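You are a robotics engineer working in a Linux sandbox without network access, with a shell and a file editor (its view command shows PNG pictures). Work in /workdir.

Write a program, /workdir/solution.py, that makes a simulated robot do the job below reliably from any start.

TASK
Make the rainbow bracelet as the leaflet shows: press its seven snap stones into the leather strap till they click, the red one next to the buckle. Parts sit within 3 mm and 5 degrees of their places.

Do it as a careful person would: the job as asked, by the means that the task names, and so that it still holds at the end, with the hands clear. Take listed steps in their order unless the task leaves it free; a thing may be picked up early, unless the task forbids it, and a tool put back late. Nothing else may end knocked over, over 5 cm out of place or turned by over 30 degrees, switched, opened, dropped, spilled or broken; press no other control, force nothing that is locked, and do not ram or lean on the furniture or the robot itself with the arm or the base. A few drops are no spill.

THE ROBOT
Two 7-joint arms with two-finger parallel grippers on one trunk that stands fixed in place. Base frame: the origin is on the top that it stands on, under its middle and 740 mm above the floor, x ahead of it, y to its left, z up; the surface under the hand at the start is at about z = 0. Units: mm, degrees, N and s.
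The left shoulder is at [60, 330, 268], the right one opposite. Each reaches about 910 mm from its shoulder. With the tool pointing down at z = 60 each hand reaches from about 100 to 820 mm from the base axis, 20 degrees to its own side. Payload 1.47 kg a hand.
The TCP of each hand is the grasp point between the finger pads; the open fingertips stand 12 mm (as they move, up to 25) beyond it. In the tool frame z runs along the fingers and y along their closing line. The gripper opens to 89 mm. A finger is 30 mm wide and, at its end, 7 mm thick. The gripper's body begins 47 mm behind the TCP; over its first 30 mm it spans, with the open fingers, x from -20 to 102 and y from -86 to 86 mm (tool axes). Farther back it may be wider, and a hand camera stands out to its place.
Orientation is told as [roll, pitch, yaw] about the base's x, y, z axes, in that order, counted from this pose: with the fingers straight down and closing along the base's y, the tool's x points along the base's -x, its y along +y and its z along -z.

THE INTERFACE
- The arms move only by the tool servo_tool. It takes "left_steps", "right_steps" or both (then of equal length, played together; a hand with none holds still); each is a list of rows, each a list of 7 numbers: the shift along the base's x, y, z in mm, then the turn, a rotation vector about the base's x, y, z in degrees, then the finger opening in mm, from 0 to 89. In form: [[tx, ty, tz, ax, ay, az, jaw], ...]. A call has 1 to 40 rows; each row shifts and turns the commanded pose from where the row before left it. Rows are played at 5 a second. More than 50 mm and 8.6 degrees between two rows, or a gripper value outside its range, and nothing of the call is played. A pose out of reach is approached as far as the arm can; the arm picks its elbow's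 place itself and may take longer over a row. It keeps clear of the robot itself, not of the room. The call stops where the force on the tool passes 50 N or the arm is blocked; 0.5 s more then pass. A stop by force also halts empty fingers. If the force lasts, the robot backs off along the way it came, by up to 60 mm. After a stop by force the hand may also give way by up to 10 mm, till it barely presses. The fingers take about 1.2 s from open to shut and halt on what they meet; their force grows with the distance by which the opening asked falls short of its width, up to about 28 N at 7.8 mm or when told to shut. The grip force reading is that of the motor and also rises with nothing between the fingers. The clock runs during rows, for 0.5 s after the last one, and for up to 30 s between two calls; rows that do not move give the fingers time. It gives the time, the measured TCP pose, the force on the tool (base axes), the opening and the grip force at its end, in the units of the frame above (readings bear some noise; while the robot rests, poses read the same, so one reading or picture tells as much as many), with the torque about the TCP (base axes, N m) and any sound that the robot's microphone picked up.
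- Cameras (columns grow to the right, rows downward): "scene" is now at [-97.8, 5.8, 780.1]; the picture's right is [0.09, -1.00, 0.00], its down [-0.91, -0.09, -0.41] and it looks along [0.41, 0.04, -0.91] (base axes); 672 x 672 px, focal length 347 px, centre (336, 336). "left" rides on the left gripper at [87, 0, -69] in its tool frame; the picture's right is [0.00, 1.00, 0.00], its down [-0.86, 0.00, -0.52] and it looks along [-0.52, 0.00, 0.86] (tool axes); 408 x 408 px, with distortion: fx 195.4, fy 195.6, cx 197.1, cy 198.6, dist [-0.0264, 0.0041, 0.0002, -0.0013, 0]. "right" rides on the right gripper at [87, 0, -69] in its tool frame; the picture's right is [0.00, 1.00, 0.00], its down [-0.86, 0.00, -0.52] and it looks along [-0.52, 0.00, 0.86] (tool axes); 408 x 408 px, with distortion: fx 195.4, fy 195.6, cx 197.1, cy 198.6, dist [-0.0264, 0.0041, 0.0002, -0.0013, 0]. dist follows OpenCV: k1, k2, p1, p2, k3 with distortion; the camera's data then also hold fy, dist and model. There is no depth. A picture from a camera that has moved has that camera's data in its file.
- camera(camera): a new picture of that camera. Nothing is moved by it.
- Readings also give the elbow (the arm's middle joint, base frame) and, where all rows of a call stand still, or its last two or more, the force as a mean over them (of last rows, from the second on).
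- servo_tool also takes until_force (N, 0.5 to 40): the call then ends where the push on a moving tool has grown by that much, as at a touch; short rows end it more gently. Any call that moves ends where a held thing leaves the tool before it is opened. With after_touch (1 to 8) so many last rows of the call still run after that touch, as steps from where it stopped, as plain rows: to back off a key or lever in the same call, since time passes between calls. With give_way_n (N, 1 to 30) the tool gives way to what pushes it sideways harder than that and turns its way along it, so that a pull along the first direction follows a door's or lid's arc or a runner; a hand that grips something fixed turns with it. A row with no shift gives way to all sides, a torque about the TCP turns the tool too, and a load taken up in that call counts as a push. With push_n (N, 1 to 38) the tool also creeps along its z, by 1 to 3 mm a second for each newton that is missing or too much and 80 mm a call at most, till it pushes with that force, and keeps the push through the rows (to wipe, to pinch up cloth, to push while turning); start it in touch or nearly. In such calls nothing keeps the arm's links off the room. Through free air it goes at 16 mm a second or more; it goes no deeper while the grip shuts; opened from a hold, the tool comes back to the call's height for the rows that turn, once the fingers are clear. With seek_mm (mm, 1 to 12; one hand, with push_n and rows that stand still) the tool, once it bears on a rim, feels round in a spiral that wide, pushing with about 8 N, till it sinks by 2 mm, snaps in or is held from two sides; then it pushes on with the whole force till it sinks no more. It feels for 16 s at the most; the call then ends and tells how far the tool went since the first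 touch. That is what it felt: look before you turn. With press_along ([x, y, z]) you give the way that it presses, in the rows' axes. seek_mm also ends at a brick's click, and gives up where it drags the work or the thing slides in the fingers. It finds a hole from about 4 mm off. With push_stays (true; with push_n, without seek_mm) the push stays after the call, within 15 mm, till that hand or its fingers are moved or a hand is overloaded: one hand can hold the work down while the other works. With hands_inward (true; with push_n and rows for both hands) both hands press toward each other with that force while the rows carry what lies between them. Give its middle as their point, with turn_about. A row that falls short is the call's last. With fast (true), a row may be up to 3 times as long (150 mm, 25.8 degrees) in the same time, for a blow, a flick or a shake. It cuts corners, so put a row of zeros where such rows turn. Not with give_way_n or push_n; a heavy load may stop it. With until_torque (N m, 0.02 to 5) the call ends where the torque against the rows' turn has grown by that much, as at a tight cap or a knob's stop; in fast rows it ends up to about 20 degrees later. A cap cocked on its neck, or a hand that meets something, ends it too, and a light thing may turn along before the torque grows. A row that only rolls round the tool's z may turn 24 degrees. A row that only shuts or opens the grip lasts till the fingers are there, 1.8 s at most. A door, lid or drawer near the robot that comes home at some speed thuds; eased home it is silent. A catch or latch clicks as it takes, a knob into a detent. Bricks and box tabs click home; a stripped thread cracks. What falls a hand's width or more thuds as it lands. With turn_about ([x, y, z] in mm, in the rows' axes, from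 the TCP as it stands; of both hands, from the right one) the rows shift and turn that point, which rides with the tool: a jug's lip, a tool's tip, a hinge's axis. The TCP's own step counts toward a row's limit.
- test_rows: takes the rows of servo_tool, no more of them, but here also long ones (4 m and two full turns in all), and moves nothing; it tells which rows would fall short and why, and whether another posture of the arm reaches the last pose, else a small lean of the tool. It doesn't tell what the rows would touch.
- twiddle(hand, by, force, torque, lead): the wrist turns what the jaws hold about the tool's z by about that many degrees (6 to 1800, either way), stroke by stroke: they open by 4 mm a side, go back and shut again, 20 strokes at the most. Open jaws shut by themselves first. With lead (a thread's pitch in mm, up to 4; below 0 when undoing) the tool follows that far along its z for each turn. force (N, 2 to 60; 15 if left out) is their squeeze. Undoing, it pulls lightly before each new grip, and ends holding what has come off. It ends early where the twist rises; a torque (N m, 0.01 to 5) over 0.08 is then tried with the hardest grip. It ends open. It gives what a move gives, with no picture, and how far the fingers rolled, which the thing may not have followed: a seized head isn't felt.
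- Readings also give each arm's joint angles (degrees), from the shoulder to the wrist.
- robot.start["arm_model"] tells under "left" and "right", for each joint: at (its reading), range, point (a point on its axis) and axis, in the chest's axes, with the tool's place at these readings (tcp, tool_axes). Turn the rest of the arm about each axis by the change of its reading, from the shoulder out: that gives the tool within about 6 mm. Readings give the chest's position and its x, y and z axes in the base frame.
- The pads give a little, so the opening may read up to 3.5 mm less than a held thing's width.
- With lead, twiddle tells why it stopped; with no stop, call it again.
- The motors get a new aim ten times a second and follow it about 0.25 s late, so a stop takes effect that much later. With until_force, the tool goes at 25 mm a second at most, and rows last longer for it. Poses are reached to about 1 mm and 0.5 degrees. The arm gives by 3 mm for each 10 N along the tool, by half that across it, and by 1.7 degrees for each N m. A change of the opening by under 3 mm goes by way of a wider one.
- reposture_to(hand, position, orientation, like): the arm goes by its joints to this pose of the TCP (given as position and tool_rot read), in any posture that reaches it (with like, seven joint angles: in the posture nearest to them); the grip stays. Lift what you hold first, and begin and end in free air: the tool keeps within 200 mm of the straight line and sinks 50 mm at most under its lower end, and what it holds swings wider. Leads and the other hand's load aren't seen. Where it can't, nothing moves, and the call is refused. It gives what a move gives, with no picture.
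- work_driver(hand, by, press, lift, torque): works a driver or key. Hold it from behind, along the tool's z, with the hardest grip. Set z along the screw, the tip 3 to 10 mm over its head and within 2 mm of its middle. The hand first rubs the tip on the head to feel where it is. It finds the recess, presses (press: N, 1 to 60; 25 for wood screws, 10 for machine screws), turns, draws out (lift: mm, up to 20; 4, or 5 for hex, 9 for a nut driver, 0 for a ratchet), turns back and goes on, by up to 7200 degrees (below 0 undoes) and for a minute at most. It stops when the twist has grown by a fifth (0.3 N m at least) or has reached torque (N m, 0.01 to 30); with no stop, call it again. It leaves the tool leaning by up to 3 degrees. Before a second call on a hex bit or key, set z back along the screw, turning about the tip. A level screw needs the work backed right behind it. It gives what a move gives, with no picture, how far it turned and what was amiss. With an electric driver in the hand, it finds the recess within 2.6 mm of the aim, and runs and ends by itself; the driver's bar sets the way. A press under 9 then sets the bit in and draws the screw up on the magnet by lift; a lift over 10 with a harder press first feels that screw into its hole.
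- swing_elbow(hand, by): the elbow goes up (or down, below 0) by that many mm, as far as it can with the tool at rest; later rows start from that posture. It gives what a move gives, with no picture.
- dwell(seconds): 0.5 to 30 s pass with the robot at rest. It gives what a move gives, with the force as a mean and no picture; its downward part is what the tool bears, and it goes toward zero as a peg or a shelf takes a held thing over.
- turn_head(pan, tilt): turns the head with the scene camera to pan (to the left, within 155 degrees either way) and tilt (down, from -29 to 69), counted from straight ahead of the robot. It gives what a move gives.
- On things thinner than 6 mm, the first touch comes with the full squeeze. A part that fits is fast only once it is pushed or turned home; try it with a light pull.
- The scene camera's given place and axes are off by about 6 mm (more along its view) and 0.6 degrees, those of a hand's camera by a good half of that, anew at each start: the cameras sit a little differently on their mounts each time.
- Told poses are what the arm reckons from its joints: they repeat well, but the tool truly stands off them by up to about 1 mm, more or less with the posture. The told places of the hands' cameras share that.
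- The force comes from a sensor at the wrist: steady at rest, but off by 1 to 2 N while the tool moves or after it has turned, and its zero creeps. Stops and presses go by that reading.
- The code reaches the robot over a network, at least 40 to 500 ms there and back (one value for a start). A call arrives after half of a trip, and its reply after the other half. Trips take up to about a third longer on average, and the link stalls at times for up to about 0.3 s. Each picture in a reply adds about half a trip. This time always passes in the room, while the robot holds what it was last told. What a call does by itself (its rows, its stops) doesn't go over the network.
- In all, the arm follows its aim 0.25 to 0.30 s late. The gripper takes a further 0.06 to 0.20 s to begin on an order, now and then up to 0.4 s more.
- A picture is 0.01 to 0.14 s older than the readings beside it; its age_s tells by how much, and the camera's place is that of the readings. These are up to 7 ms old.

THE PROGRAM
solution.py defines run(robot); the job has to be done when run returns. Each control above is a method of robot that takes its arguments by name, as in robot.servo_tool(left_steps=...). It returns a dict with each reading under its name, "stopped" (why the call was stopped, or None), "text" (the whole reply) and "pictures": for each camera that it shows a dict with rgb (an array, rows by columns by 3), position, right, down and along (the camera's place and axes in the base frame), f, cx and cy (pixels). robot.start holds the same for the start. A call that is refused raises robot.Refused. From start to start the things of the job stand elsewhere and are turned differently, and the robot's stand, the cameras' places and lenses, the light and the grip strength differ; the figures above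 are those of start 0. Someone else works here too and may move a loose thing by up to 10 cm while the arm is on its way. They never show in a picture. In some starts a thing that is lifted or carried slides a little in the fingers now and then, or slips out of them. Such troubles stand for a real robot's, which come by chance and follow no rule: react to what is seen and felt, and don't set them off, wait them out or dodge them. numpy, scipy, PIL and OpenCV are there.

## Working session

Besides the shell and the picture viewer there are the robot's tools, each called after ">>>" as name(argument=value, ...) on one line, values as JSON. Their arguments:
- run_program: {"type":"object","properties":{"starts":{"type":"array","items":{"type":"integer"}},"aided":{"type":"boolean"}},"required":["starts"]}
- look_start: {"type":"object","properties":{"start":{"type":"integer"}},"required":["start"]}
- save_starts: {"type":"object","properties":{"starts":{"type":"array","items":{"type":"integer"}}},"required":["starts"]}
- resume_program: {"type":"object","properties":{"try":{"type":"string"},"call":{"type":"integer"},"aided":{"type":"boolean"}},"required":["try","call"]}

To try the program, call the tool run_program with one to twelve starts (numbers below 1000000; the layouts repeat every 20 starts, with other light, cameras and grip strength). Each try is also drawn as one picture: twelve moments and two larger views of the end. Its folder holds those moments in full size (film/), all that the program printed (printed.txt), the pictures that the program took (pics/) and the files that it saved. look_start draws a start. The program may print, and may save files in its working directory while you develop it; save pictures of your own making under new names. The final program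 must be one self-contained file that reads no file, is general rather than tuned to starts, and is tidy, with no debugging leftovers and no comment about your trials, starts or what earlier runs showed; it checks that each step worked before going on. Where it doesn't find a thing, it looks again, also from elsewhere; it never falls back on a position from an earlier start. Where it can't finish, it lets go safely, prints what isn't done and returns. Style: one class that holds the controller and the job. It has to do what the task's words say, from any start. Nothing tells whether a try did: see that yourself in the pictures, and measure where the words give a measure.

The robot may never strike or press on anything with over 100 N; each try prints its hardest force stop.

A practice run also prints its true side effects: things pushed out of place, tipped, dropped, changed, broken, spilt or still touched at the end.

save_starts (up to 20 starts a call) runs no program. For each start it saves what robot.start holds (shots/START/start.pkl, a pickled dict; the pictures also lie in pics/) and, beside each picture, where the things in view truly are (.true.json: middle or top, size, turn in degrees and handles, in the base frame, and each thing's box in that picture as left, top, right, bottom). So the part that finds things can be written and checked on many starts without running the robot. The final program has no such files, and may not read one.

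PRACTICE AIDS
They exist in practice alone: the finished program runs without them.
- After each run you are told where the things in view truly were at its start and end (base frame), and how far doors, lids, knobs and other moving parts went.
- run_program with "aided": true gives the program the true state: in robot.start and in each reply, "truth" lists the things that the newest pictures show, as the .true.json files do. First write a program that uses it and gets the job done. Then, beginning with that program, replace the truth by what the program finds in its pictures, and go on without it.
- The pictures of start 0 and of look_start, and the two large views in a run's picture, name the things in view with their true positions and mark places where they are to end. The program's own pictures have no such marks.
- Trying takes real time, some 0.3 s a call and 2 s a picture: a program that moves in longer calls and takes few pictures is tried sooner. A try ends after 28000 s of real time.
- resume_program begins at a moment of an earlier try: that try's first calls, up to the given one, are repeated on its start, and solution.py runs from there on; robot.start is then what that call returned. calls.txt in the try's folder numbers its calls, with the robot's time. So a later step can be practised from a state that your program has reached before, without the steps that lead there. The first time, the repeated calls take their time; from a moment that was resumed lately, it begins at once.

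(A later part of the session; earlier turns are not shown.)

```bash
cd /workdir && sed -n 420,820p solution.py
```

```text
        length = np.hypot(DOME_RADIUS * cosine, DOME_HALF_AXIS * sine)
        outward = np.hypot((high - DOME_WAIST * sine) / length, wide / DOME_RADIUS)
        in_dome = (1 - outward) * np.sqrt(length * DOME_RADIUS)
        past_rim = high + cosine * np.sqrt(np.maximum(STONE_RADIUS ** 2 - wide ** 2, 0))
        return expit(np.minimum(in_dome + blur, past_rim) / 0.3)

    def _fit(self, patches, shape, starts):
        """The stone that explains patches best; shape gives crown and axis for some values."""
        def gaps(values):
            return [patch.step * (self._dome(patch, *shape(values[1:]), values[0]) - patch.shares)
                    for patch in patches]

        fits = [least_squares(lambda q: np.concatenate([*gaps(q), 3 * q[:1], 0.1 * q[1:4]]),
                              np.r_[0, start], loss="soft_l1", f_scale=0.25, ftol=1e-4)
                for start in starts]
        best = min(fits, key=lambda fit: fit.cost).x
        crown, axis = shape(best[1:])
        return Record(crown=crown, axis=axis, misfits=[gap @ gap for gap in gaps(best)])

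    def _fit_level(self, patches, crown, axis):
        """The same for a stone whose height and axis are known."""
        return self._fit(patches, lambda q: (crown + [*q, 0], axis), [(0, 0)])

    def _fit_overturned(self, views, patches, near):
        """A stone near a place that shows its back, and under it the patches' colour; or None."""
        crowns = np.array([back - UP * RIM_HEIGHT for view in views
                           for back in self._find_backs(view) if self._apart(back, near) < 16])
        shown = [sum(self._dome(patch, crown, -UP) @ patch.shares * patch.step ** 2
                     for patch in patches) for crown in crowns]
        if max(shown, default=0) < 4:
            return None
        same = self._apart(crowns, crowns[np.argmax(shown)]) < 5
        return Record(crown=crowns[same].mean(0), axis=-UP)

    def _fit_stone(self, patches, near):
        """The stone with its dome in sight that pictures from several sides agree on, or None."""
        stone = self._fit(patches,
                          lambda q: (near + q[:3], self._turn(np.degrees([*q[3:], 0])) @ UP),
                          [(0, 0, -DOME_HEIGHT / 2, *tilt) for tilt in [(0, 0), *self._circle(4)]])
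        if max(stone.misfits) > MOST_MISFIT:
            worst = patches[np.argmax(stone.misfits)]
            others = [patch for patch in patches if patch is not worst]
            return self._fit_stone(others, near) if len(others) > 1 else None
        axis, levels = stone.axis, [0, PAD_TOP, BOARD_TOP, SOCKET_TOP]
        if self._slope(axis) > 145 or stone.crown[2] < self._crown_height(axis) - 4:
            return None
        if self._slope(axis) < 12:
            axis, levels = UP, levels + [PAD_TOP - STUD_LENGTH, SOCKET_TOP + 1 - STUD_LENGTH]
        height = min(np.add(levels, self._crown_height(axis)) - stone.crown[2], key=abs)
        return self._fit_level(patches, stone.crown + UP * height * (abs(height) < 2.1), axis)

    # ---------------------------------------------------------------- what is on the table

    def _block(self, frame, half, top, offset=(0, 0), radius=0.0, slant=0.0):
        """An obstacle: an upright or slanting prism over a rectangle grown by a radius."""
        return Record(middle=self._placed(frame, offset, 0), axes=self._turn(frame[2] * UP),
                      half=half, top=top, radius=radius, slant=slant)

    def _leaflet_block(self, frame):
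        return self._block(frame, (90, LEAFLET_HALF), LEAFLET_TOP, (90, 0), 4, LEAFLET_SLANT)

    def _post(self, place, radius, top):
        return self._block((place[0], place[1], 0), (0, 0), top, radius=radius)

    @staticmethod
    def _distance(block, points):
        """The level distance of points from an obstacle, below zero inside it."""
        local = (points - block.middle) @ block.axes
        x = abs(local[..., 0] - block.slant * local[..., 2]) - block.half[0]
        y = abs(local[..., 1]) - block.half[1]
        outside = np.hypot(np.maximum(x, 0), np.maximum(y, 0))
        return outside + np.minimum(np.maximum(x, y), 0) - block.radius

    def _grounds(self):
        """What a stone may lie on besides the table, the highest first."""
        sizes = ((self.board, STRAP_HALF, STRAP_TOP), (self.board, BOARD_HALF, BOARD_TOP),
                 (self.pad, PAD_HALF, PAD_TOP))
        return [self._block(*size) for size in sizes if size[0] is not None]

    def _lying_at(self, origin, ray):
        """Where on a ray the dome of a stone would be that lies on something."""
        def over(level):
            return origin + ray * (level + 12 - origin[2]) / min(ray[2], -1e-3)

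        return next((over(ground.top) for ground in self._grounds()
                     if self._distance(ground, over(ground.top)) < -6), over(0))

    def _behind_leaflet(self, camera, place):
        sight = np.linspace(place, camera, 100)
        sight = sight[sight[:, 2] < LEAFLET_TOP]
        return any(self._distance(self._leaflet_block(frame), sight).min() < 0
                   for frame in self.leaflets)

    def _obstacles(self, without=None):
        """Everything known to stand on the table, but for one loose stone."""
        stones = self.spares + [place for colour, place in self.loose.items() if colour != without]
        things = [self._post(place, STONE_RADIUS + 2, place[2] + 6) for place in stones]
        things += [self._leaflet_block(frame) for frame in self.leaflets] + self._grounds()
        if self.board is not None:
            things.append(self._block(self.board, BUCKLE_HALF, BUCKLE_TOP, (0, BUCKLE_OFFSET)))
            things += [self._block(self.board, CLAMP_HALF, CLAMP_TOP, (0, end * CLAMP_OFFSET))
                       for end in (-1, 1)]
            for colour, socket in zip(RAINBOW, self._sockets(self.board)):
                filled = (RIM_HEIGHT + DOME_HEIGHT) * (colour in self.seated)
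                things.append(self._post(socket, STONE_RADIUS, SOCKET_TOP + filled))
        return things

    def _gripper(self):
        """Points on the hand in the tool's axes, each with the extra room that it is given."""
        points = [(x, side * y, TIP - back, back / 12)
                  for back, thickness in ((0, 7), (10, 13), (25, 15), (40, 28), (55, 42))
                  for x in np.linspace(-15, 15, 7 if back < 20 else 3) for side in (-1, 1)
                  for y in np.linspace(STONE_RADIUS, JAW_OPEN / 2 + thickness, 3)]
        points += [(x, y, z, 8) for x in (-20, 40, 102) for y in (-56, 0, 56) for z in (-47, -90)]
        points += [(52 * x, 56 * y, z, 8)
                   for x, y in self._circle(12) for z in range(-80, -300, -50)]
        return np.array(points)

    def _room(self, poses, things, headroom=0.9):
        """For each pose, the least level gap between the hand and what is as high as it."""
        hand = self._gripper()
        points = poses[:, None, :3] + hand[:, :3] @ self._axes(poses).transpose(0, 2, 1)
        extra = np.broadcast_to(hand[:, 3], points.shape[:2])
        heights = points[..., 2] - extra - headroom
        gaps = np.where(heights < 0, -99.0, 99.0)
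        for thing in things:
            low = heights < thing.top
            gaps[low] = np.minimum(gaps[low], self._distance(thing, points[low]) - extra[low])
        return gaps.min(1)

    # ---------------------------------------------------------------- poses and routes

    def _axes(self, poses):
        """The tool's axes, as columns."""
        return self._turn(poses[..., 3:] * [1, 1, 0]) @ self._turn(poses[..., 3:] * UP) @ TOOL_DOWN

    def _easy_yaw(self, hand, positions):
        """The yaw at which the last wrist joint is in the middle of its range."""
        return self._heading(positions[..., :2] - SHOULDERS[hand]) + 180

    def _poses(self, hand, positions, axes, twist=0.0):
        """Poses whose yaw is wound so that the last wrist joint is nearest to a twist."""
        tilts = self._tilt_to(-axes[..., 2])
        spun = self._turn(-tilts) @ axes @ TOOL_DOWN
        near = self._easy_yaw(hand, positions) + twist
        yaws = near + self._wrap(self._heading(spun[..., 0]) - near)
        return np.concatenate([positions, tilts[..., :2], yaws[..., None]], -1)

    def _reading(self, name):
        return np.array(self.state[f"{self.hand}_{name}"], float)

    def _here(self):
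        turn = Rotation.from_euler("xyz", self._reading("tool_rot"), degrees=True).as_matrix()
        twist = self._reading("joint angles")[6] * np.sign(SHOULDERS[self.hand][1])
        return self._poses(self.hand, self._reading("position"), turn @ TOOL_DOWN, twist)

    @staticmethod
    def _shifted(poses, shift):
        return np.concatenate([poses[..., :3] + shift, poses[..., 3:]], -1)

    def _backed(self, poses, distance):
        return self._shifted(poses, -distance * self._axes(poses)[..., 2])

    def _lifted(self, pose):
        """The pose straight over this one at which a held stone passes over all others."""
        tips = self._backed(pose, -TIP)[2]
        return self._shifted(pose, UP * max(SOCKET_TOP + HOVER - tips, 10))

    def _wrists(self, hand, poses):
        """The level way from the shoulder to the wrist."""
        return self._backed(poses, 250)[:, :2] - SHOULDERS[hand]

    def _strain(self, hand, poses):
        """A cost that grows toward the ends of an arm's reach and with the tool's tilt.

        A tool that points away from its shoulder is ruled out: it straightens the wrist,
        whose joints then swing round fast.
        """
        wrists = self._wrists(hand, poses)
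        span = np.hypot(*wrists.T)
        inner, outer = span - WRIST_SPAN[0], WRIST_SPAN[1] - span
        twist = abs(poses[:, 5] - self._easy_yaw(hand, poses))
        tilt = np.linalg.norm(poses[:, 3:5], axis=1)
        away = (self._axes(poses)[:, :2, 2] * wrists).sum(1) / span
        cost = (0.6 * np.maximum(50 - inner, 0) + 0.3 * np.maximum(130 - outer, 0) + 0.1 * tilt
                + 0.5 * np.maximum(tilt - 40, 0) + 0.2 * np.maximum(twist - 125, 0)
                + 30 * np.maximum(away, 0))
        possible = (inner > 0) & (outer > 0) & (twist < 165) & (tilt < 66) & (away < 0.2)
        return np.where(possible, cost, np.inf)

    @staticmethod
    def _path(waypoints, step, turn=8.0):
        """Poses from the first waypoint to the last, no more than a step and a turn apart."""
        poses = [waypoints[0]]
        for start, end in zip(waypoints, waypoints[1:]):
            change = end - start
            count = max(np.linalg.norm(change[:3]) / step,
                        (np.hypot(*change[3:5]) + abs(change[5])) / turn)
            poses += list(np.linspace(start, end, int(np.ceil(count)) + 1)[1:])
        return np.array(poses)

    def _rows(self, path):
        axes = self._axes(path)
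        turns = Rotation.from_matrix(axes[1:] @ axes[:-1].transpose(0, 2, 1))
        return np.c_[np.diff(path[:, :3], axis=0), turns.as_rotvec(degrees=True),
                     np.full(len(turns), self.jaw)].tolist()

    def _routes(self, start, goal):
        """Waypoints of free ways to a goal: as low as may be, and well ahead of the trunk."""
        things = self._obstacles()
        for ahead in (150, 220, 290):
            for height in (0, 120, 170, 240, 340):
                ends = np.array([start, goal])
                ends[:, 2] = np.maximum(ends[:, 2], height)
                vias = ends.copy()
                vias[:, 0] = np.maximum(vias[:, 0], ahead)
                route = [ends[0], *vias, ends[1], goal]
                path = self._path(route, 15)
                spans = np.hypot(*self._wrists(self.hand, path).T)
                if (spans.min() > min(WRIST_SPAN[0] + 15, spans[0] - 2, spans[-1] - 2)
                        and self._room(path, things, 11).min() > -3):
                    yield route
                    break

    def _reachable(self, waypoints):
        rows = self._rows(self._path([self._here(), *waypoints], 400, 60))
        return "fall short" not in self._call("test_rows", **{f"{self.hand}_steps": rows})["text"]

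    # ---------------------------------------------------------------- moving

    def _call(self, control, **arguments):
        """Uses a control of the robot, and keeps its readings and the sounds it heard."""
        reply = getattr(self.robot, control)(**arguments)
        self.state.update(reply)
        self.heard.update(re.findall("snap|pop", str(reply.get("heard"))))
        return reply

    def _servo(self, rows, **options):
        """Plays rows with the hand at work and gives the reason for a stop."""
        return self._call("servo_tool", **{f"{self.hand}_steps": rows}, **options)["stopped"]

    def _nudge(self, shift, count=1, **options):
        return self._servo([[*map(float, shift), 0, 0, 0, self.jaw]] * count, **options)

    def _drive(self, waypoints, step=35.0, **options):
        path = self._path([self._here(), *waypoints], step)
        for first in range(0, len(path) - 1, 40):
            stopped = self._servo(self._rows(path[first:first + 41]), **options)
            if stopped:
                raise RuntimeError(stopped)

    def _travel(self, goal):
        """Takes the hand through free air to a pose; tells whether there was a way."""
        for route in self._routes(self._here(), goal):
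            if self._reachable(route):
                self._drive(route)
                return True
        return False

    def _creep(self, goal):
        """Goes gently to a pose nearby and works off what the joints' friction leaves."""
        self._drive([goal], step=5, until_force=GUARD_FORCE)
        for _ in range(5):
            error = goal[:3] - self._reading("position")
            if abs(error).max() < 0.6:
                return
            self._nudge(0.8 * np.clip(error, -2.5, 2.5))
        if abs(goal[:3] - self._reading("position")).max() > 2:
            raise RuntimeError("the arm stays short of its goal")

    def _rise(self, height):
        self._nudge(UP * height / 4, 4)

    def _set_jaw(self, jaw):
        self.jaw = jaw
        self._nudge((0, 0, 0))

    def _holds_stone(self, slack):
        return abs(self._reading("finger_gap") - 2 * STONE_RADIUS) < slack

    def _rest(self):
        """Takes the hand out of the scene camera's and the other hand's way."""
        goal = REST_POSES[self.hand]
        if abs(self._here() - goal).max() < 10 or self._travel(goal):
            return
        high = self._here()
        high[[0, 2]] = max(high[0], 150), goal[2] + 30
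        self._servo(self._rows(self._path([self._here(), high], 35)))
        self._call("reposture_to", hand=self.hand, position=goal[:3].tolist(),
                   orientation=goal[3:].tolist())

    def _use(self, hand):
        if hand != self.hand:
            self._rest()
            self.hand = hand
        self.board = self.board_seen_by.get(hand, self.board)

    def _handiest(self, place, hands=None):
        """The hands with a calibrated camera, first the one to work at a place."""
        def cost(hand):
            failures = sum(other == hand for other, _ in self.failed_grips)
            return (abs(self._apart(place, SHOULDERS[hand]) - 370)
                    + 110 * (hand != self.hand) + 80 * failures)

        return sorted(hands or self.board_seen_by, key=cost)

    # ---------------------------------------------------------------- looking round

    def _close_views(self, place, spot=(0, 125, 62)):
        """Pictures from ever new sides, with a place at a spot beside the tool's middle."""
        outward = np.cross(UP, self._unit(np.r_[place[:2] - SHOULDERS[self.hand], 0]))
        choices = np.array(list(itertools.product((0, 15, 28), range(0, 360, 10),
                                                  {spot[1], -spot[1]})))
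        axes = self._turn(choices[:, :1] * outward) @ self._turn(choices[:, 1:2] * UP) @ TOOL_DOWN
        positions = place - axes @ [spot[0], 0, spot[2]] - axes[..., 1] * choices[:, 2:]
        poses = self._poses(self.hand, positions, axes)
        sights = positions + axes @ HAND_CAMERA - place
        slopes, sides = self._slope(self._unit(sights)), self._heading(sights)
        costs = (self._strain(self.hand, poses) + abs(slopes - slopes[0])
                 + 0.3 * np.maximum(130 - place[0] - sights[:, 0], 0))
        things = self._obstacles()
        costs[self._room(poses, things, 12) < 4] = np.inf
        beams = place + sights[:, None] * np.linspace(0.08, 0.3, 6)[:, None]
        for thing in things:
            if self._distance(thing, place) > 0:
                hidden = (self._distance(thing, beams) < 8) & (beams[..., 2] - 12 < thing.top)
                costs += 25 * hidden.any(1)
        while np.isfinite(costs).any():
            best = np.argmin(costs + 0.03 * abs(poses[:, 5] - self._here()[5]))
            costs[best] = np.inf
            if self._travel(poses[best]):
                costs[abs(self._wrap(sides - sides[best])) < 75] = np.inf
                self._call("dwell", seconds=0.5)
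                yield self._look(self.hand)

    def _adjust(self, sightings, board, board_known=False):
        """The camera's mount and the board that explain sightings (view, socket, pixel)."""
        def misfit(q):
            sockets = self._sockets(board if board_known else q[6:])
            errors = [self._project(view, sockets[number], q[:6]) - pixel
                      for view, number, pixel in sightings]
            return np.r_[np.ravel(errors) / 0.3, q[:3] / 3, q[3:6] / 0.4, (q[6:] - board) / 100]

        fit = least_squares(misfit, np.r_[np.zeros(6), board], loss="soft_l1", f_scale=2)
        if np.percentile(abs(fit.fun), 80) > 4:
            raise RuntimeError("the pictures of the sockets don't agree")
        return fit.x[:6], fit.x[6:]

    def _calibrate(self, hand):
        """Learns from the sockets how a hand's camera sits and where it has the board."""
        self._use(hand)
        board, sightings, leads = self.board, [], []
        for view in self._close_views(np.r_[max(board[0], 130), board[1], SOCKET_TOP],
                                      (35, 0, 100)):
            # To a camera that sits off its place the sockets seem higher or lower.
            fittings = max((self._find_fittings(view, board, 25, SOCKET_TOP + off)
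                            for off in range(-15, 16, 3)), key=lambda found: found.score)
            pixels = self._socket_pixels(view, fittings)
            if fittings.score > 0.35 and len(pixels) >= 3:
                board = fittings.frame
                sightings += [(view, number, pixel) for number, pixel in pixels]
                leads.append(self._buckle_lead(view, board))
            if len(leads) >= 3 and abs(sum(leads)) > 0.05:
                break
        if len(leads) < 2 or abs(sum(leads)) < 0.02:
            raise RuntimeError("the strap's sockets and buckle weren't seen")
        self.mounts[hand], board = self._adjust(sightings, board)
        self.board = self.board_seen_by[hand] = board + [0, 0, 180 * (sum(leads) < 0)]

    def _find_kit(self):
        """Finds the strap from the head, then exactly from the hands, and aligns the cameras."""
        for pan, tilt in HEAD_TURNS:
            self._call("turn_head", pan=pan, tilt=tilt)
            self._call("dwell", seconds=0.5)
            view = self._look("scene")
            self.board = self._find_board(view)
            if self.board is not None:
                break
        else:
            raise RuntimeError("the board with the strap wasn't found")
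        self._take_stock(view)
        seen = self.board.copy()
        for hand in reversed(self._handiest(self.loose.get("red", seen), SHOULDERS)):
            self._managed(f"Calibrating the {hand} camera", self._calibrate, hand)
        if not self.board_seen_by:
            raise RuntimeError("no hand has seen the strap")
        seen[2] += 180 * round((self.board[2] - seen[2]) / 180)
        sightings = [(view, *pair) for pair in enumerate(self._project(view, self._sockets(seen)))]
        self.mounts["scene"] = self._adjust(sightings, self.board, board_known=True)[0]
        self._take_stock(view)
        if self.pad is not None:
            self.spares = self._find_spares(view)

    def _take_stock(self, view):
        """Notes where everything is in a picture from the head."""
        self.leaflets = self._find_leaflets(view) or self.leaflets
        self.bare_table = self._find_bare_table(view)
        pad = self._find_box(view, view.rgb[..., 0].copy(), PAD_HALF, PAD_TOP)
        self.pad = self.pad if pad is None else pad
        self._note_stones(view, 1.2, np.inf)
```

```bash
cd /workdir && sed -n 820,1210p solution.py
```

```text
    def _note_stones(self, view, most_doubt, within):
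        for colour in self._missing():
            places = [place for place in self._find_domes(view, colour, most_doubt)
                      if np.linalg.norm(place - view.position) < within]
            if places:
                self.loose[colour] = places[0]

    def _note_surroundings(self, view):
        """Notes where the things are that a close picture shows."""
        if self.pad is not None:
            self._refine_pad(view)
        self._note_stones(view, 0.7, 250)

    def _measure(self, colour):
        """Finds exactly how a stone lies, from two sides or more; None if it isn't there."""
        views, stone = [], None
        for view in self._close_views(self.loose[colour]):
            views.append(view)
            self._note_surroundings(view)
            if len(views) < 2:
                continue
            patches = [self._patch(each, colour, self.loose[colour]) for each in views]
            patches = [patch for patch in patches if patch.area > 3]
            if len(patches) > 1 and any(patch.area > 40 for patch in patches):
                stone = self._fit_stone(patches, self.loose[colour])
            if stone is None:
                overturned = self._fit_overturned(views, patches, self.loose[colour])
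                if overturned or not patches:
                    return overturned
            elif len(stone.misfits) > 2 or self._slope(stone.axis) == 0:
                break
        return stone

    def _wide_views(self):
        """A picture from the head, then pictures from the hands all over the table."""
        self._rest()
        view = self._look("scene")
        self._take_stock(view)
        yield view
        for x, y in SEARCH_GRID:
            place = np.array([x, y, 0.0])
            self._use(self._handiest(place)[0])
            yield from list(itertools.islice(self._close_views(place, (0, 0, 190)), 2))

    def _leads(self, colour):
        """Places where a stone may lie: where it was last, then what ever new pictures show."""
        last = self.loose.get(colour, self.board)
        if colour in self.loose:
            yield last
        for view in self._wide_views():
            yield from self._find_domes(view, colour, 1.3)[:2]
            backs = [place for place in self._find_backs(view) if self._apart(place, last) < 300]
            yield from sorted(backs, key=lambda place: self._apart(place, last))

    def _locate(self, colour):
        """Follows leads till a close look shows the stone."""
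        checked = []
        for place in self._leads(colour):
            if all(self._apart(place, other) > STONE_RADIUS for other in checked):
                checked.append(place)
                self.loose[colour] = place
                self._use(self._handiest(place)[0])
                stone = self._measure(colour)
                if stone:
                    self.loose[colour] = stone.crown - stone.axis + 4 * UP
                    return stone
                del self.loose[colour]
        raise RuntimeError("it is nowhere to be seen")

    def _shows_seated(self, view, colour):
        crown = self._seat(colour, self.hand).crown
        patch = self._patch(view, colour, crown)
        if patch.area < 150:
            return False
        stone = self._fit_level([patch], crown, UP)
        return self._apart(stone.crown, crown) < 3 and stone.misfits[0] < 2 * MOST_MISFIT

    def _confirm(self, colours):
        """Counts those of these stones as loose again that no picture shows on their sockets."""
        views = [self._look(self.hand)]
        for colour in list(colours):
            crown = self._seat(colour, self.hand).crown
            others = self._close_views(crown, (35, 0, 100))
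            while not any(self._shows_seated(view, colour) for view in views):
                view = next(others, None)
                if view is None:
                    print(f"The {colour} stone isn't on its socket.")
                    self.seated.remove(colour)
                    self.loose[colour] = crown
                    break
                views.append(view)

    # ---------------------------------------------------------------- planning grips

    @staticmethod
    def _stone_frames(headings, slopes, spins):
        """Frames with z along a stone's axis and y along a line on which fingers may close."""
        angles = list(itertools.product(headings, slopes, spins))
        return Rotation.from_euler("ZYZ", angles, degrees=True).as_matrix()

    def _site(self, crown, axis=UP):
        """Where a stone lies or is to lie, with the closing lines all round it."""
        slope = self._slope(axis)
        heading = self._heading(axis) if slope > 1 else self.board[2]
        frames = self._stone_frames([heading], [slope], np.arange(0, 360, 7.5))
        return Record(crown=crown, frames=frames)

    def _seat(self, colour, hand):
        socket = self._sockets(self.board_seen_by[hand])[list(RAINBOW).index(colour)]
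        return self._site(socket + UP * RIM_HEIGHT)

    def _free_site(self, colour, slope):
        """Some spots of bare table, handy for the arms, where a stone can be let go at a slope."""
        points, spots = self.bare_table, []
        if not len(points):
            raise RuntimeError("there is no bare table to lay it on")
        room = np.min([self._distance(thing, points) for thing in self._obstacles(colour)], axis=0)
        merit = (np.minimum(room, 60) - 0.04 * self._apart(points, self.loose[colour])
                 - sum(0.06 * abs(self._apart(points, at) - 400) for at in SHOULDERS.values()))
        for _ in range(4 if slope else 1):
            spots.append(points[merit.argmax()])
            merit[self._apart(points, spots[-1]) < 70] -= 50
        frames = self._stone_frames(range(0, 360, 15), [slope], [0, 180] if slope else [0])
        # A slanting stone needs some air under it, or a finger's corner would meet the table.
        height = self._crown_height(frames[0, :, 2]) + 12 * np.sin(np.radians(slope))
        return Record(crown=np.repeat(spots, len(frames), 0) + UP * height,
                      frames=np.vstack([frames] * len(spots)))

    @staticmethod
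    def _holds(most_lean):
        """Ways for the fingertips to hold a stone by its rim, with a cost for each."""
        leans = range(-most_lean, most_lean + 1, 10)
        for lean, shift in itertools.product(leans, (0, -6, 6, -11, 11)):
            sine, cosine = np.sin(np.radians(lean)), np.cos(np.radians(lean))
            # For pressing, the fingertips have to end above the stone's base.
            depth = 1.1 * cosine - 1.5 * abs(sine) if abs(lean) <= 30 else 4.0
            middle = np.array([shift, 0, TIP - depth])
            yield Record(crown=middle + RIM_HEIGHT / 2 * np.array([sine, 0, -cosine]), lean=lean,
                         cost=0.5 * min(abs(lean), 40) + 1.3 * abs(shift))

    def _stances(self, hand, site, hold, things, backs=(0,)):
        """Poses with room in which a hold puts its stone at a site, the cheapest first."""
        axes = site.frames @ self._turn(hold.lean * ACROSS) @ TOOL_DOWN
        poses = self._poses(hand, site.crown - axes @ hold.crown, axes)
        costs = self._strain(hand, poses) + 20 * abs(axes[:, 2, 1])
        for other, failed in self.failed_grips:
            costs += 20 * (other == hand) * (abs(poses - failed).max(1) < 20)
        poses, costs = poses[np.isfinite(costs)], costs[np.isfinite(costs)]
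        if not len(poses):
            return []
        rooms = np.min([self._room(self._backed(poses, back), things) for back in backs], axis=0)
        costs += 3 * np.maximum(5 - rooms, 0) + 0.2 * np.maximum(20 - rooms, 0)
        return [Record(pose=poses[index], cost=costs[index], reachable=None)
                for index in np.argsort(costs) if rooms[index] >= LEAST_ROOM][:48]

    def _transfers(self, hand, colour, stone, target, most_lean):
        """Grips on a stone with which a hand has room to set it at a target, cheapest first."""
        things, source = self._obstacles(colour), self._site(stone.crown, stone.axis)
        yaw, plans = self._here()[5], []
        for hold in self._holds(most_lean):
            settings = self._stances(hand, target, hold, things)
            grips = settings and self._stances(hand, source, hold, things, (0, 10, 25, APPROACH))
            for grip, setting in itertools.product(grips, settings):
                turning = abs(grip.pose[5] - yaw) + abs(setting.pose[5] - grip.pose[5])
                plans.append(Record(hold=hold, grip=grip, setting=setting,
                                    cost=hold.cost + grip.cost + setting.cost + 0.015 * turning))
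        return sorted(plans, key=lambda plan: plan.cost)

    def _visit(self, start, over, pose):
        """Waypoints from a start by way of a pose over a site down to it and up, or None."""
        route = next(self._routes(start, over), None)
        return route and [*route, self._shifted(pose, -POISE * UP), self._lifted(pose)]

    def _first_reachable(self, plans, most_tests=80):
        """The first of these transfers that the arm can follow from where it is, or None."""
        open_plans = (plan for plan in plans
                      if False not in (plan.grip.reachable, plan.setting.reachable))
        for plan in itertools.islice(open_plans, most_tests):
            grip, setting = plan.grip, plan.setting
            fetch = self._visit(self._here(), self._backed(grip.pose, APPROACH), grip.pose)
            grip.reachable = grip.reachable or bool(fetch and self._reachable(fetch))
            if grip.reachable:
                bring = self._visit(fetch[-1], self._lifted(setting.pose), setting.pose)
                setting.reachable = bool(bring and self._reachable(fetch + bring))
                if setting.reachable:
                    return plan
        return None

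    def _plan(self, colour, stone, may_seat):
        """The best transfer for a stone.

        That is one to its socket; else one to bare table that brings it nearer to upright;
        else one that lifts it out as it lies, with the grip for an upright stone.
        """
        lying = self._slope(stone.axis)
        options = [(stone, None)] * may_seat + [(stone, 0)]
        options += [(stone, slope) for slope in (40, 90) if slope < lying - 20]
        options += [(Record(crown=stone.crown - stone.axis, axis=UP), 0)]
        for (gripped, slope), hand in itertools.product(options, self._handiest(stone.crown)):
            seats = slope is None
            target = self._seat(colour, hand) if seats else self._free_site(colour, slope)
            most_lean = 30 if seats or self._slope(gripped.axis) < 20 else 180
            plans = self._transfers(hand, colour, gripped, target, most_lean)
            if plans:
                self._use(hand)
                plan = self._first_reachable(plans)
                if plan:
                    plan.seats = seats
                    return plan
        raise RuntimeError("no grip reaches it")

    # ---------------------------------------------------------------- handling a stone

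    def _pick(self, colour, stone, plan):
        """Takes a last look, grips the stone and lifts it; gives its crown in the tool's axes."""
        self.grip = plan.grip.pose
        if not self._travel(self._backed(self.grip, APPROACH)):
            raise RuntimeError("there is no way to it")
        self._call("dwell", seconds=0.5)
        view = self._look(self.hand)
        self._note_surroundings(view)
        seen = self._fit_level([self._patch(view, colour, stone.crown)], stone.crown, stone.axis)
        self.grip = self._shifted(self.grip, seen.crown - stone.crown)
        if seen.misfits[0] > 2 * MOST_MISFIT or self._apart(seen.crown, stone.crown) > 5:
            raise RuntimeError("it is no longer under the hand")
        self._creep(self._backed(self.grip, 15))
        self._creep(self.grip)
        self._set_jaw(JAW_SHUT)
        self.grip = self._here()
        if not self._holds_stone(RIM_SLACK if plan.seats else 4 * RIM_SLACK):
            self._set_jaw(JAW_OPEN)
            raise RuntimeError("the fingers didn't close on its rim")
        self._drive([self._lifted(self.grip)], step=15)
        return (seen.crown - self.grip[:3]) @ self._axes(self.grip) * [1, 0, 1]

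    def _poise(self, goal):
        """Takes the hand to just over a pose."""
        if not self._travel(self._lifted(goal)):
            raise RuntimeError("there is no way to its place")
        self._creep(self._shifted(goal, POISE * UP))

    def _bear_down(self, force, way=2 * POISE):
        """Goes slowly down till the hand pushes with a force; tells whether it came to that."""
        return bool(self._nudge(-UP, int(way), until_force=force))

    def _let_go(self, colour):
        """Opens the fingers and lifts them clear; the stone is to be sought under them."""
        self.loose[colour] = self._lying_at(self._backed(self._here(), -TIP)[:3], -UP)
        self._set_jaw(JAW_OPEN)
        self._rise(APPROACH)

    def _snap_in(self, goal):
        """Presses the held stone into its socket, probing round the aim till it clicks."""
        self.heard.discard("snap")
        for probe in PROBES:
            if any(probe):
                self._rise(goal[2] + POISE - self._here()[2])
                self._creep(self._shifted(goal, self._placed((0, 0, goal[5]), probe, POISE)))
            if not self._holds_stone(RIM_SLACK):
                raise RuntimeError("it has slid in the fingers")
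            self._bear_down(TOUCH_FORCE)
            if "snap" not in self.heard and self._here()[2] > goal[2] + STUD_LENGTH + 2.5:
                raise RuntimeError("it bears too high to be pressed in")
            self._bear_down(PRESS_FORCE, POISE)
            if "snap" in self.heard:
                return
        raise RuntimeError("it didn't click")

    def _move_on(self, colour, may_seat):
        """One go at a stone: it ends snapped in, or lying so that the next go does better."""
        stone = self._locate(colour)
        plan = self._plan(colour, stone, may_seat)
        held = self._pick(colour, stone, plan)
        goal = self._shifted(plan.setting.pose,
                             self._axes(plan.setting.pose) @ (plan.hold.crown - held))
        self._poise(goal)
        if not plan.seats:
            self._bear_down(TOUCH_FORCE)
            self._let_go(colour)
            self.failed_grips = self.failed_grips[-1:]
            return
        self._snap_in(goal)
        self._let_go(colour)
        del self.loose[colour]
        self.seated.append(colour)
        self.failed_grips = []
        self._confirm([colour])

    def _recover(self, colour):
        """Ends with open fingers in free air; a stone in them is first put back."""
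        self.failed_grips.append((self.hand, self.grip))
        self._rise(self._lifted(self._here())[2] - self._here()[2])
        if self.jaw == JAW_OPEN:
            return
        if self._reading("finger_gap") > 3:
            self._managed(f"Putting the {colour} stone back", self._poise, self.grip)
        for _ in range(8):
            if self._reading("finger_gap") < 3 or self._bear_down(TOUCH_FORCE, 40):
                break
        self._let_go(colour)

    def _press_home(self, colour):
        """Presses on a stone in its socket with the shut fingers."""
        hands = self._handiest(self._seat(colour, self.hand).crown)
        for hand, lean in itertools.product(hands, (0, 10)):
            self._use(hand)
            hold = Record(crown=(TIP + DOME_HEIGHT + 2) * UP, lean=lean)
            for stance in self._stances(hand, self._seat(colour, hand), hold, self._obstacles()):
                way = self._visit(self._here(), self._lifted(stance.pose), stance.pose)
                if way and self._reachable(way):
                    self._poise(stance.pose)
                    self._set_jaw(JAW_SHUT)
                    self._bear_down(PRESS_FORCE, 2.5 * POISE)
                    self._rise(APPROACH)
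                    self._set_jaw(JAW_OPEN)
                    return
        raise RuntimeError("no hand reaches it")

    # ---------------------------------------------------------------- the job

    def _managed(self, title, step, *arguments):
        """Takes a step and tells whether it went without a mishap."""
        try:
            step(*arguments)
        except (RuntimeError, self.robot.Refused) as mishap:
            print(f"{title}: {mishap}")
            return False
        return True

    def _missing(self):
        return [colour for colour in RAINBOW if colour not in self.seated]

    def _prepare(self):
        """Clears the head's view and finds the kit; tells whether that worked."""
        for self.hand in SHOULDERS:
            self._rise(np.clip(REST_POSES[self.hand][2] - self._here()[2], 0, 180))
            self._managed(f"Resting the {self.hand} hand", self._rest)
        return self._managed("Finding the kit", self._find_kit)

    def _handle(self, colour, may_seat):
        self.grip = self._here()
        if not self._managed(f"Moving the {colour} stone", self._move_on, colour, may_seat):
            self._managed("Getting clear", self._recover, colour)

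    def _make_room(self, colour):
        """Lays aside the rainbow's loose stones that are close to this one."""
        place = self.loose[colour]
        for other, its_place in list(self.loose.items()):
            if other != colour and self._apart(place, its_place) < 4 * STONE_RADIUS:
                self._handle(other, may_seat=False)

    def _review(self):
        """Looks over the stones that are set; if one was heard to pop, presses all home."""
        self._confirm(self.seated)
        if "pop" in self.heard:
            self.heard.remove("pop")
            for colour in self.seated:
                self._managed(f"Pressing the {colour} stone home", self._press_home, colour)

    def _set_stones(self):
        """Works through the missing stones in order. A search in vain counts for many goes."""
        goes = Counter()
        while colour := next((each for each in self._missing() if goes[each] < ATTEMPTS), None):
            if not goes[colour]:
                self.failed_grips = []
            goes[colour] += 1
            self._handle(colour, may_seat=len(self.failed_grips) % 3 < 2)
            if colour not in (*self.loose, *self.seated):
                goes[colour] += ATTEMPTS // 2
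            elif len(self.failed_grips) == 3:
                self._make_room(colour)
            if "pop" in self.heard or not self._missing():
                self._managed("Checking the bracelet", self._review)

    def make(self):
        if any(self._prepare() for _ in range(3)):
            for _ in range(ROUNDS):
                self._set_stones()
        self._managed(f"Resting the {self.hand} hand", self._rest)
        if self._missing():
            print(f"Not snapped in: {', '.join(self._missing())}.")
        else:
            print("All seven stones are snapped in.")


def run(robot):
    BraceletMaker(robot).make()
```

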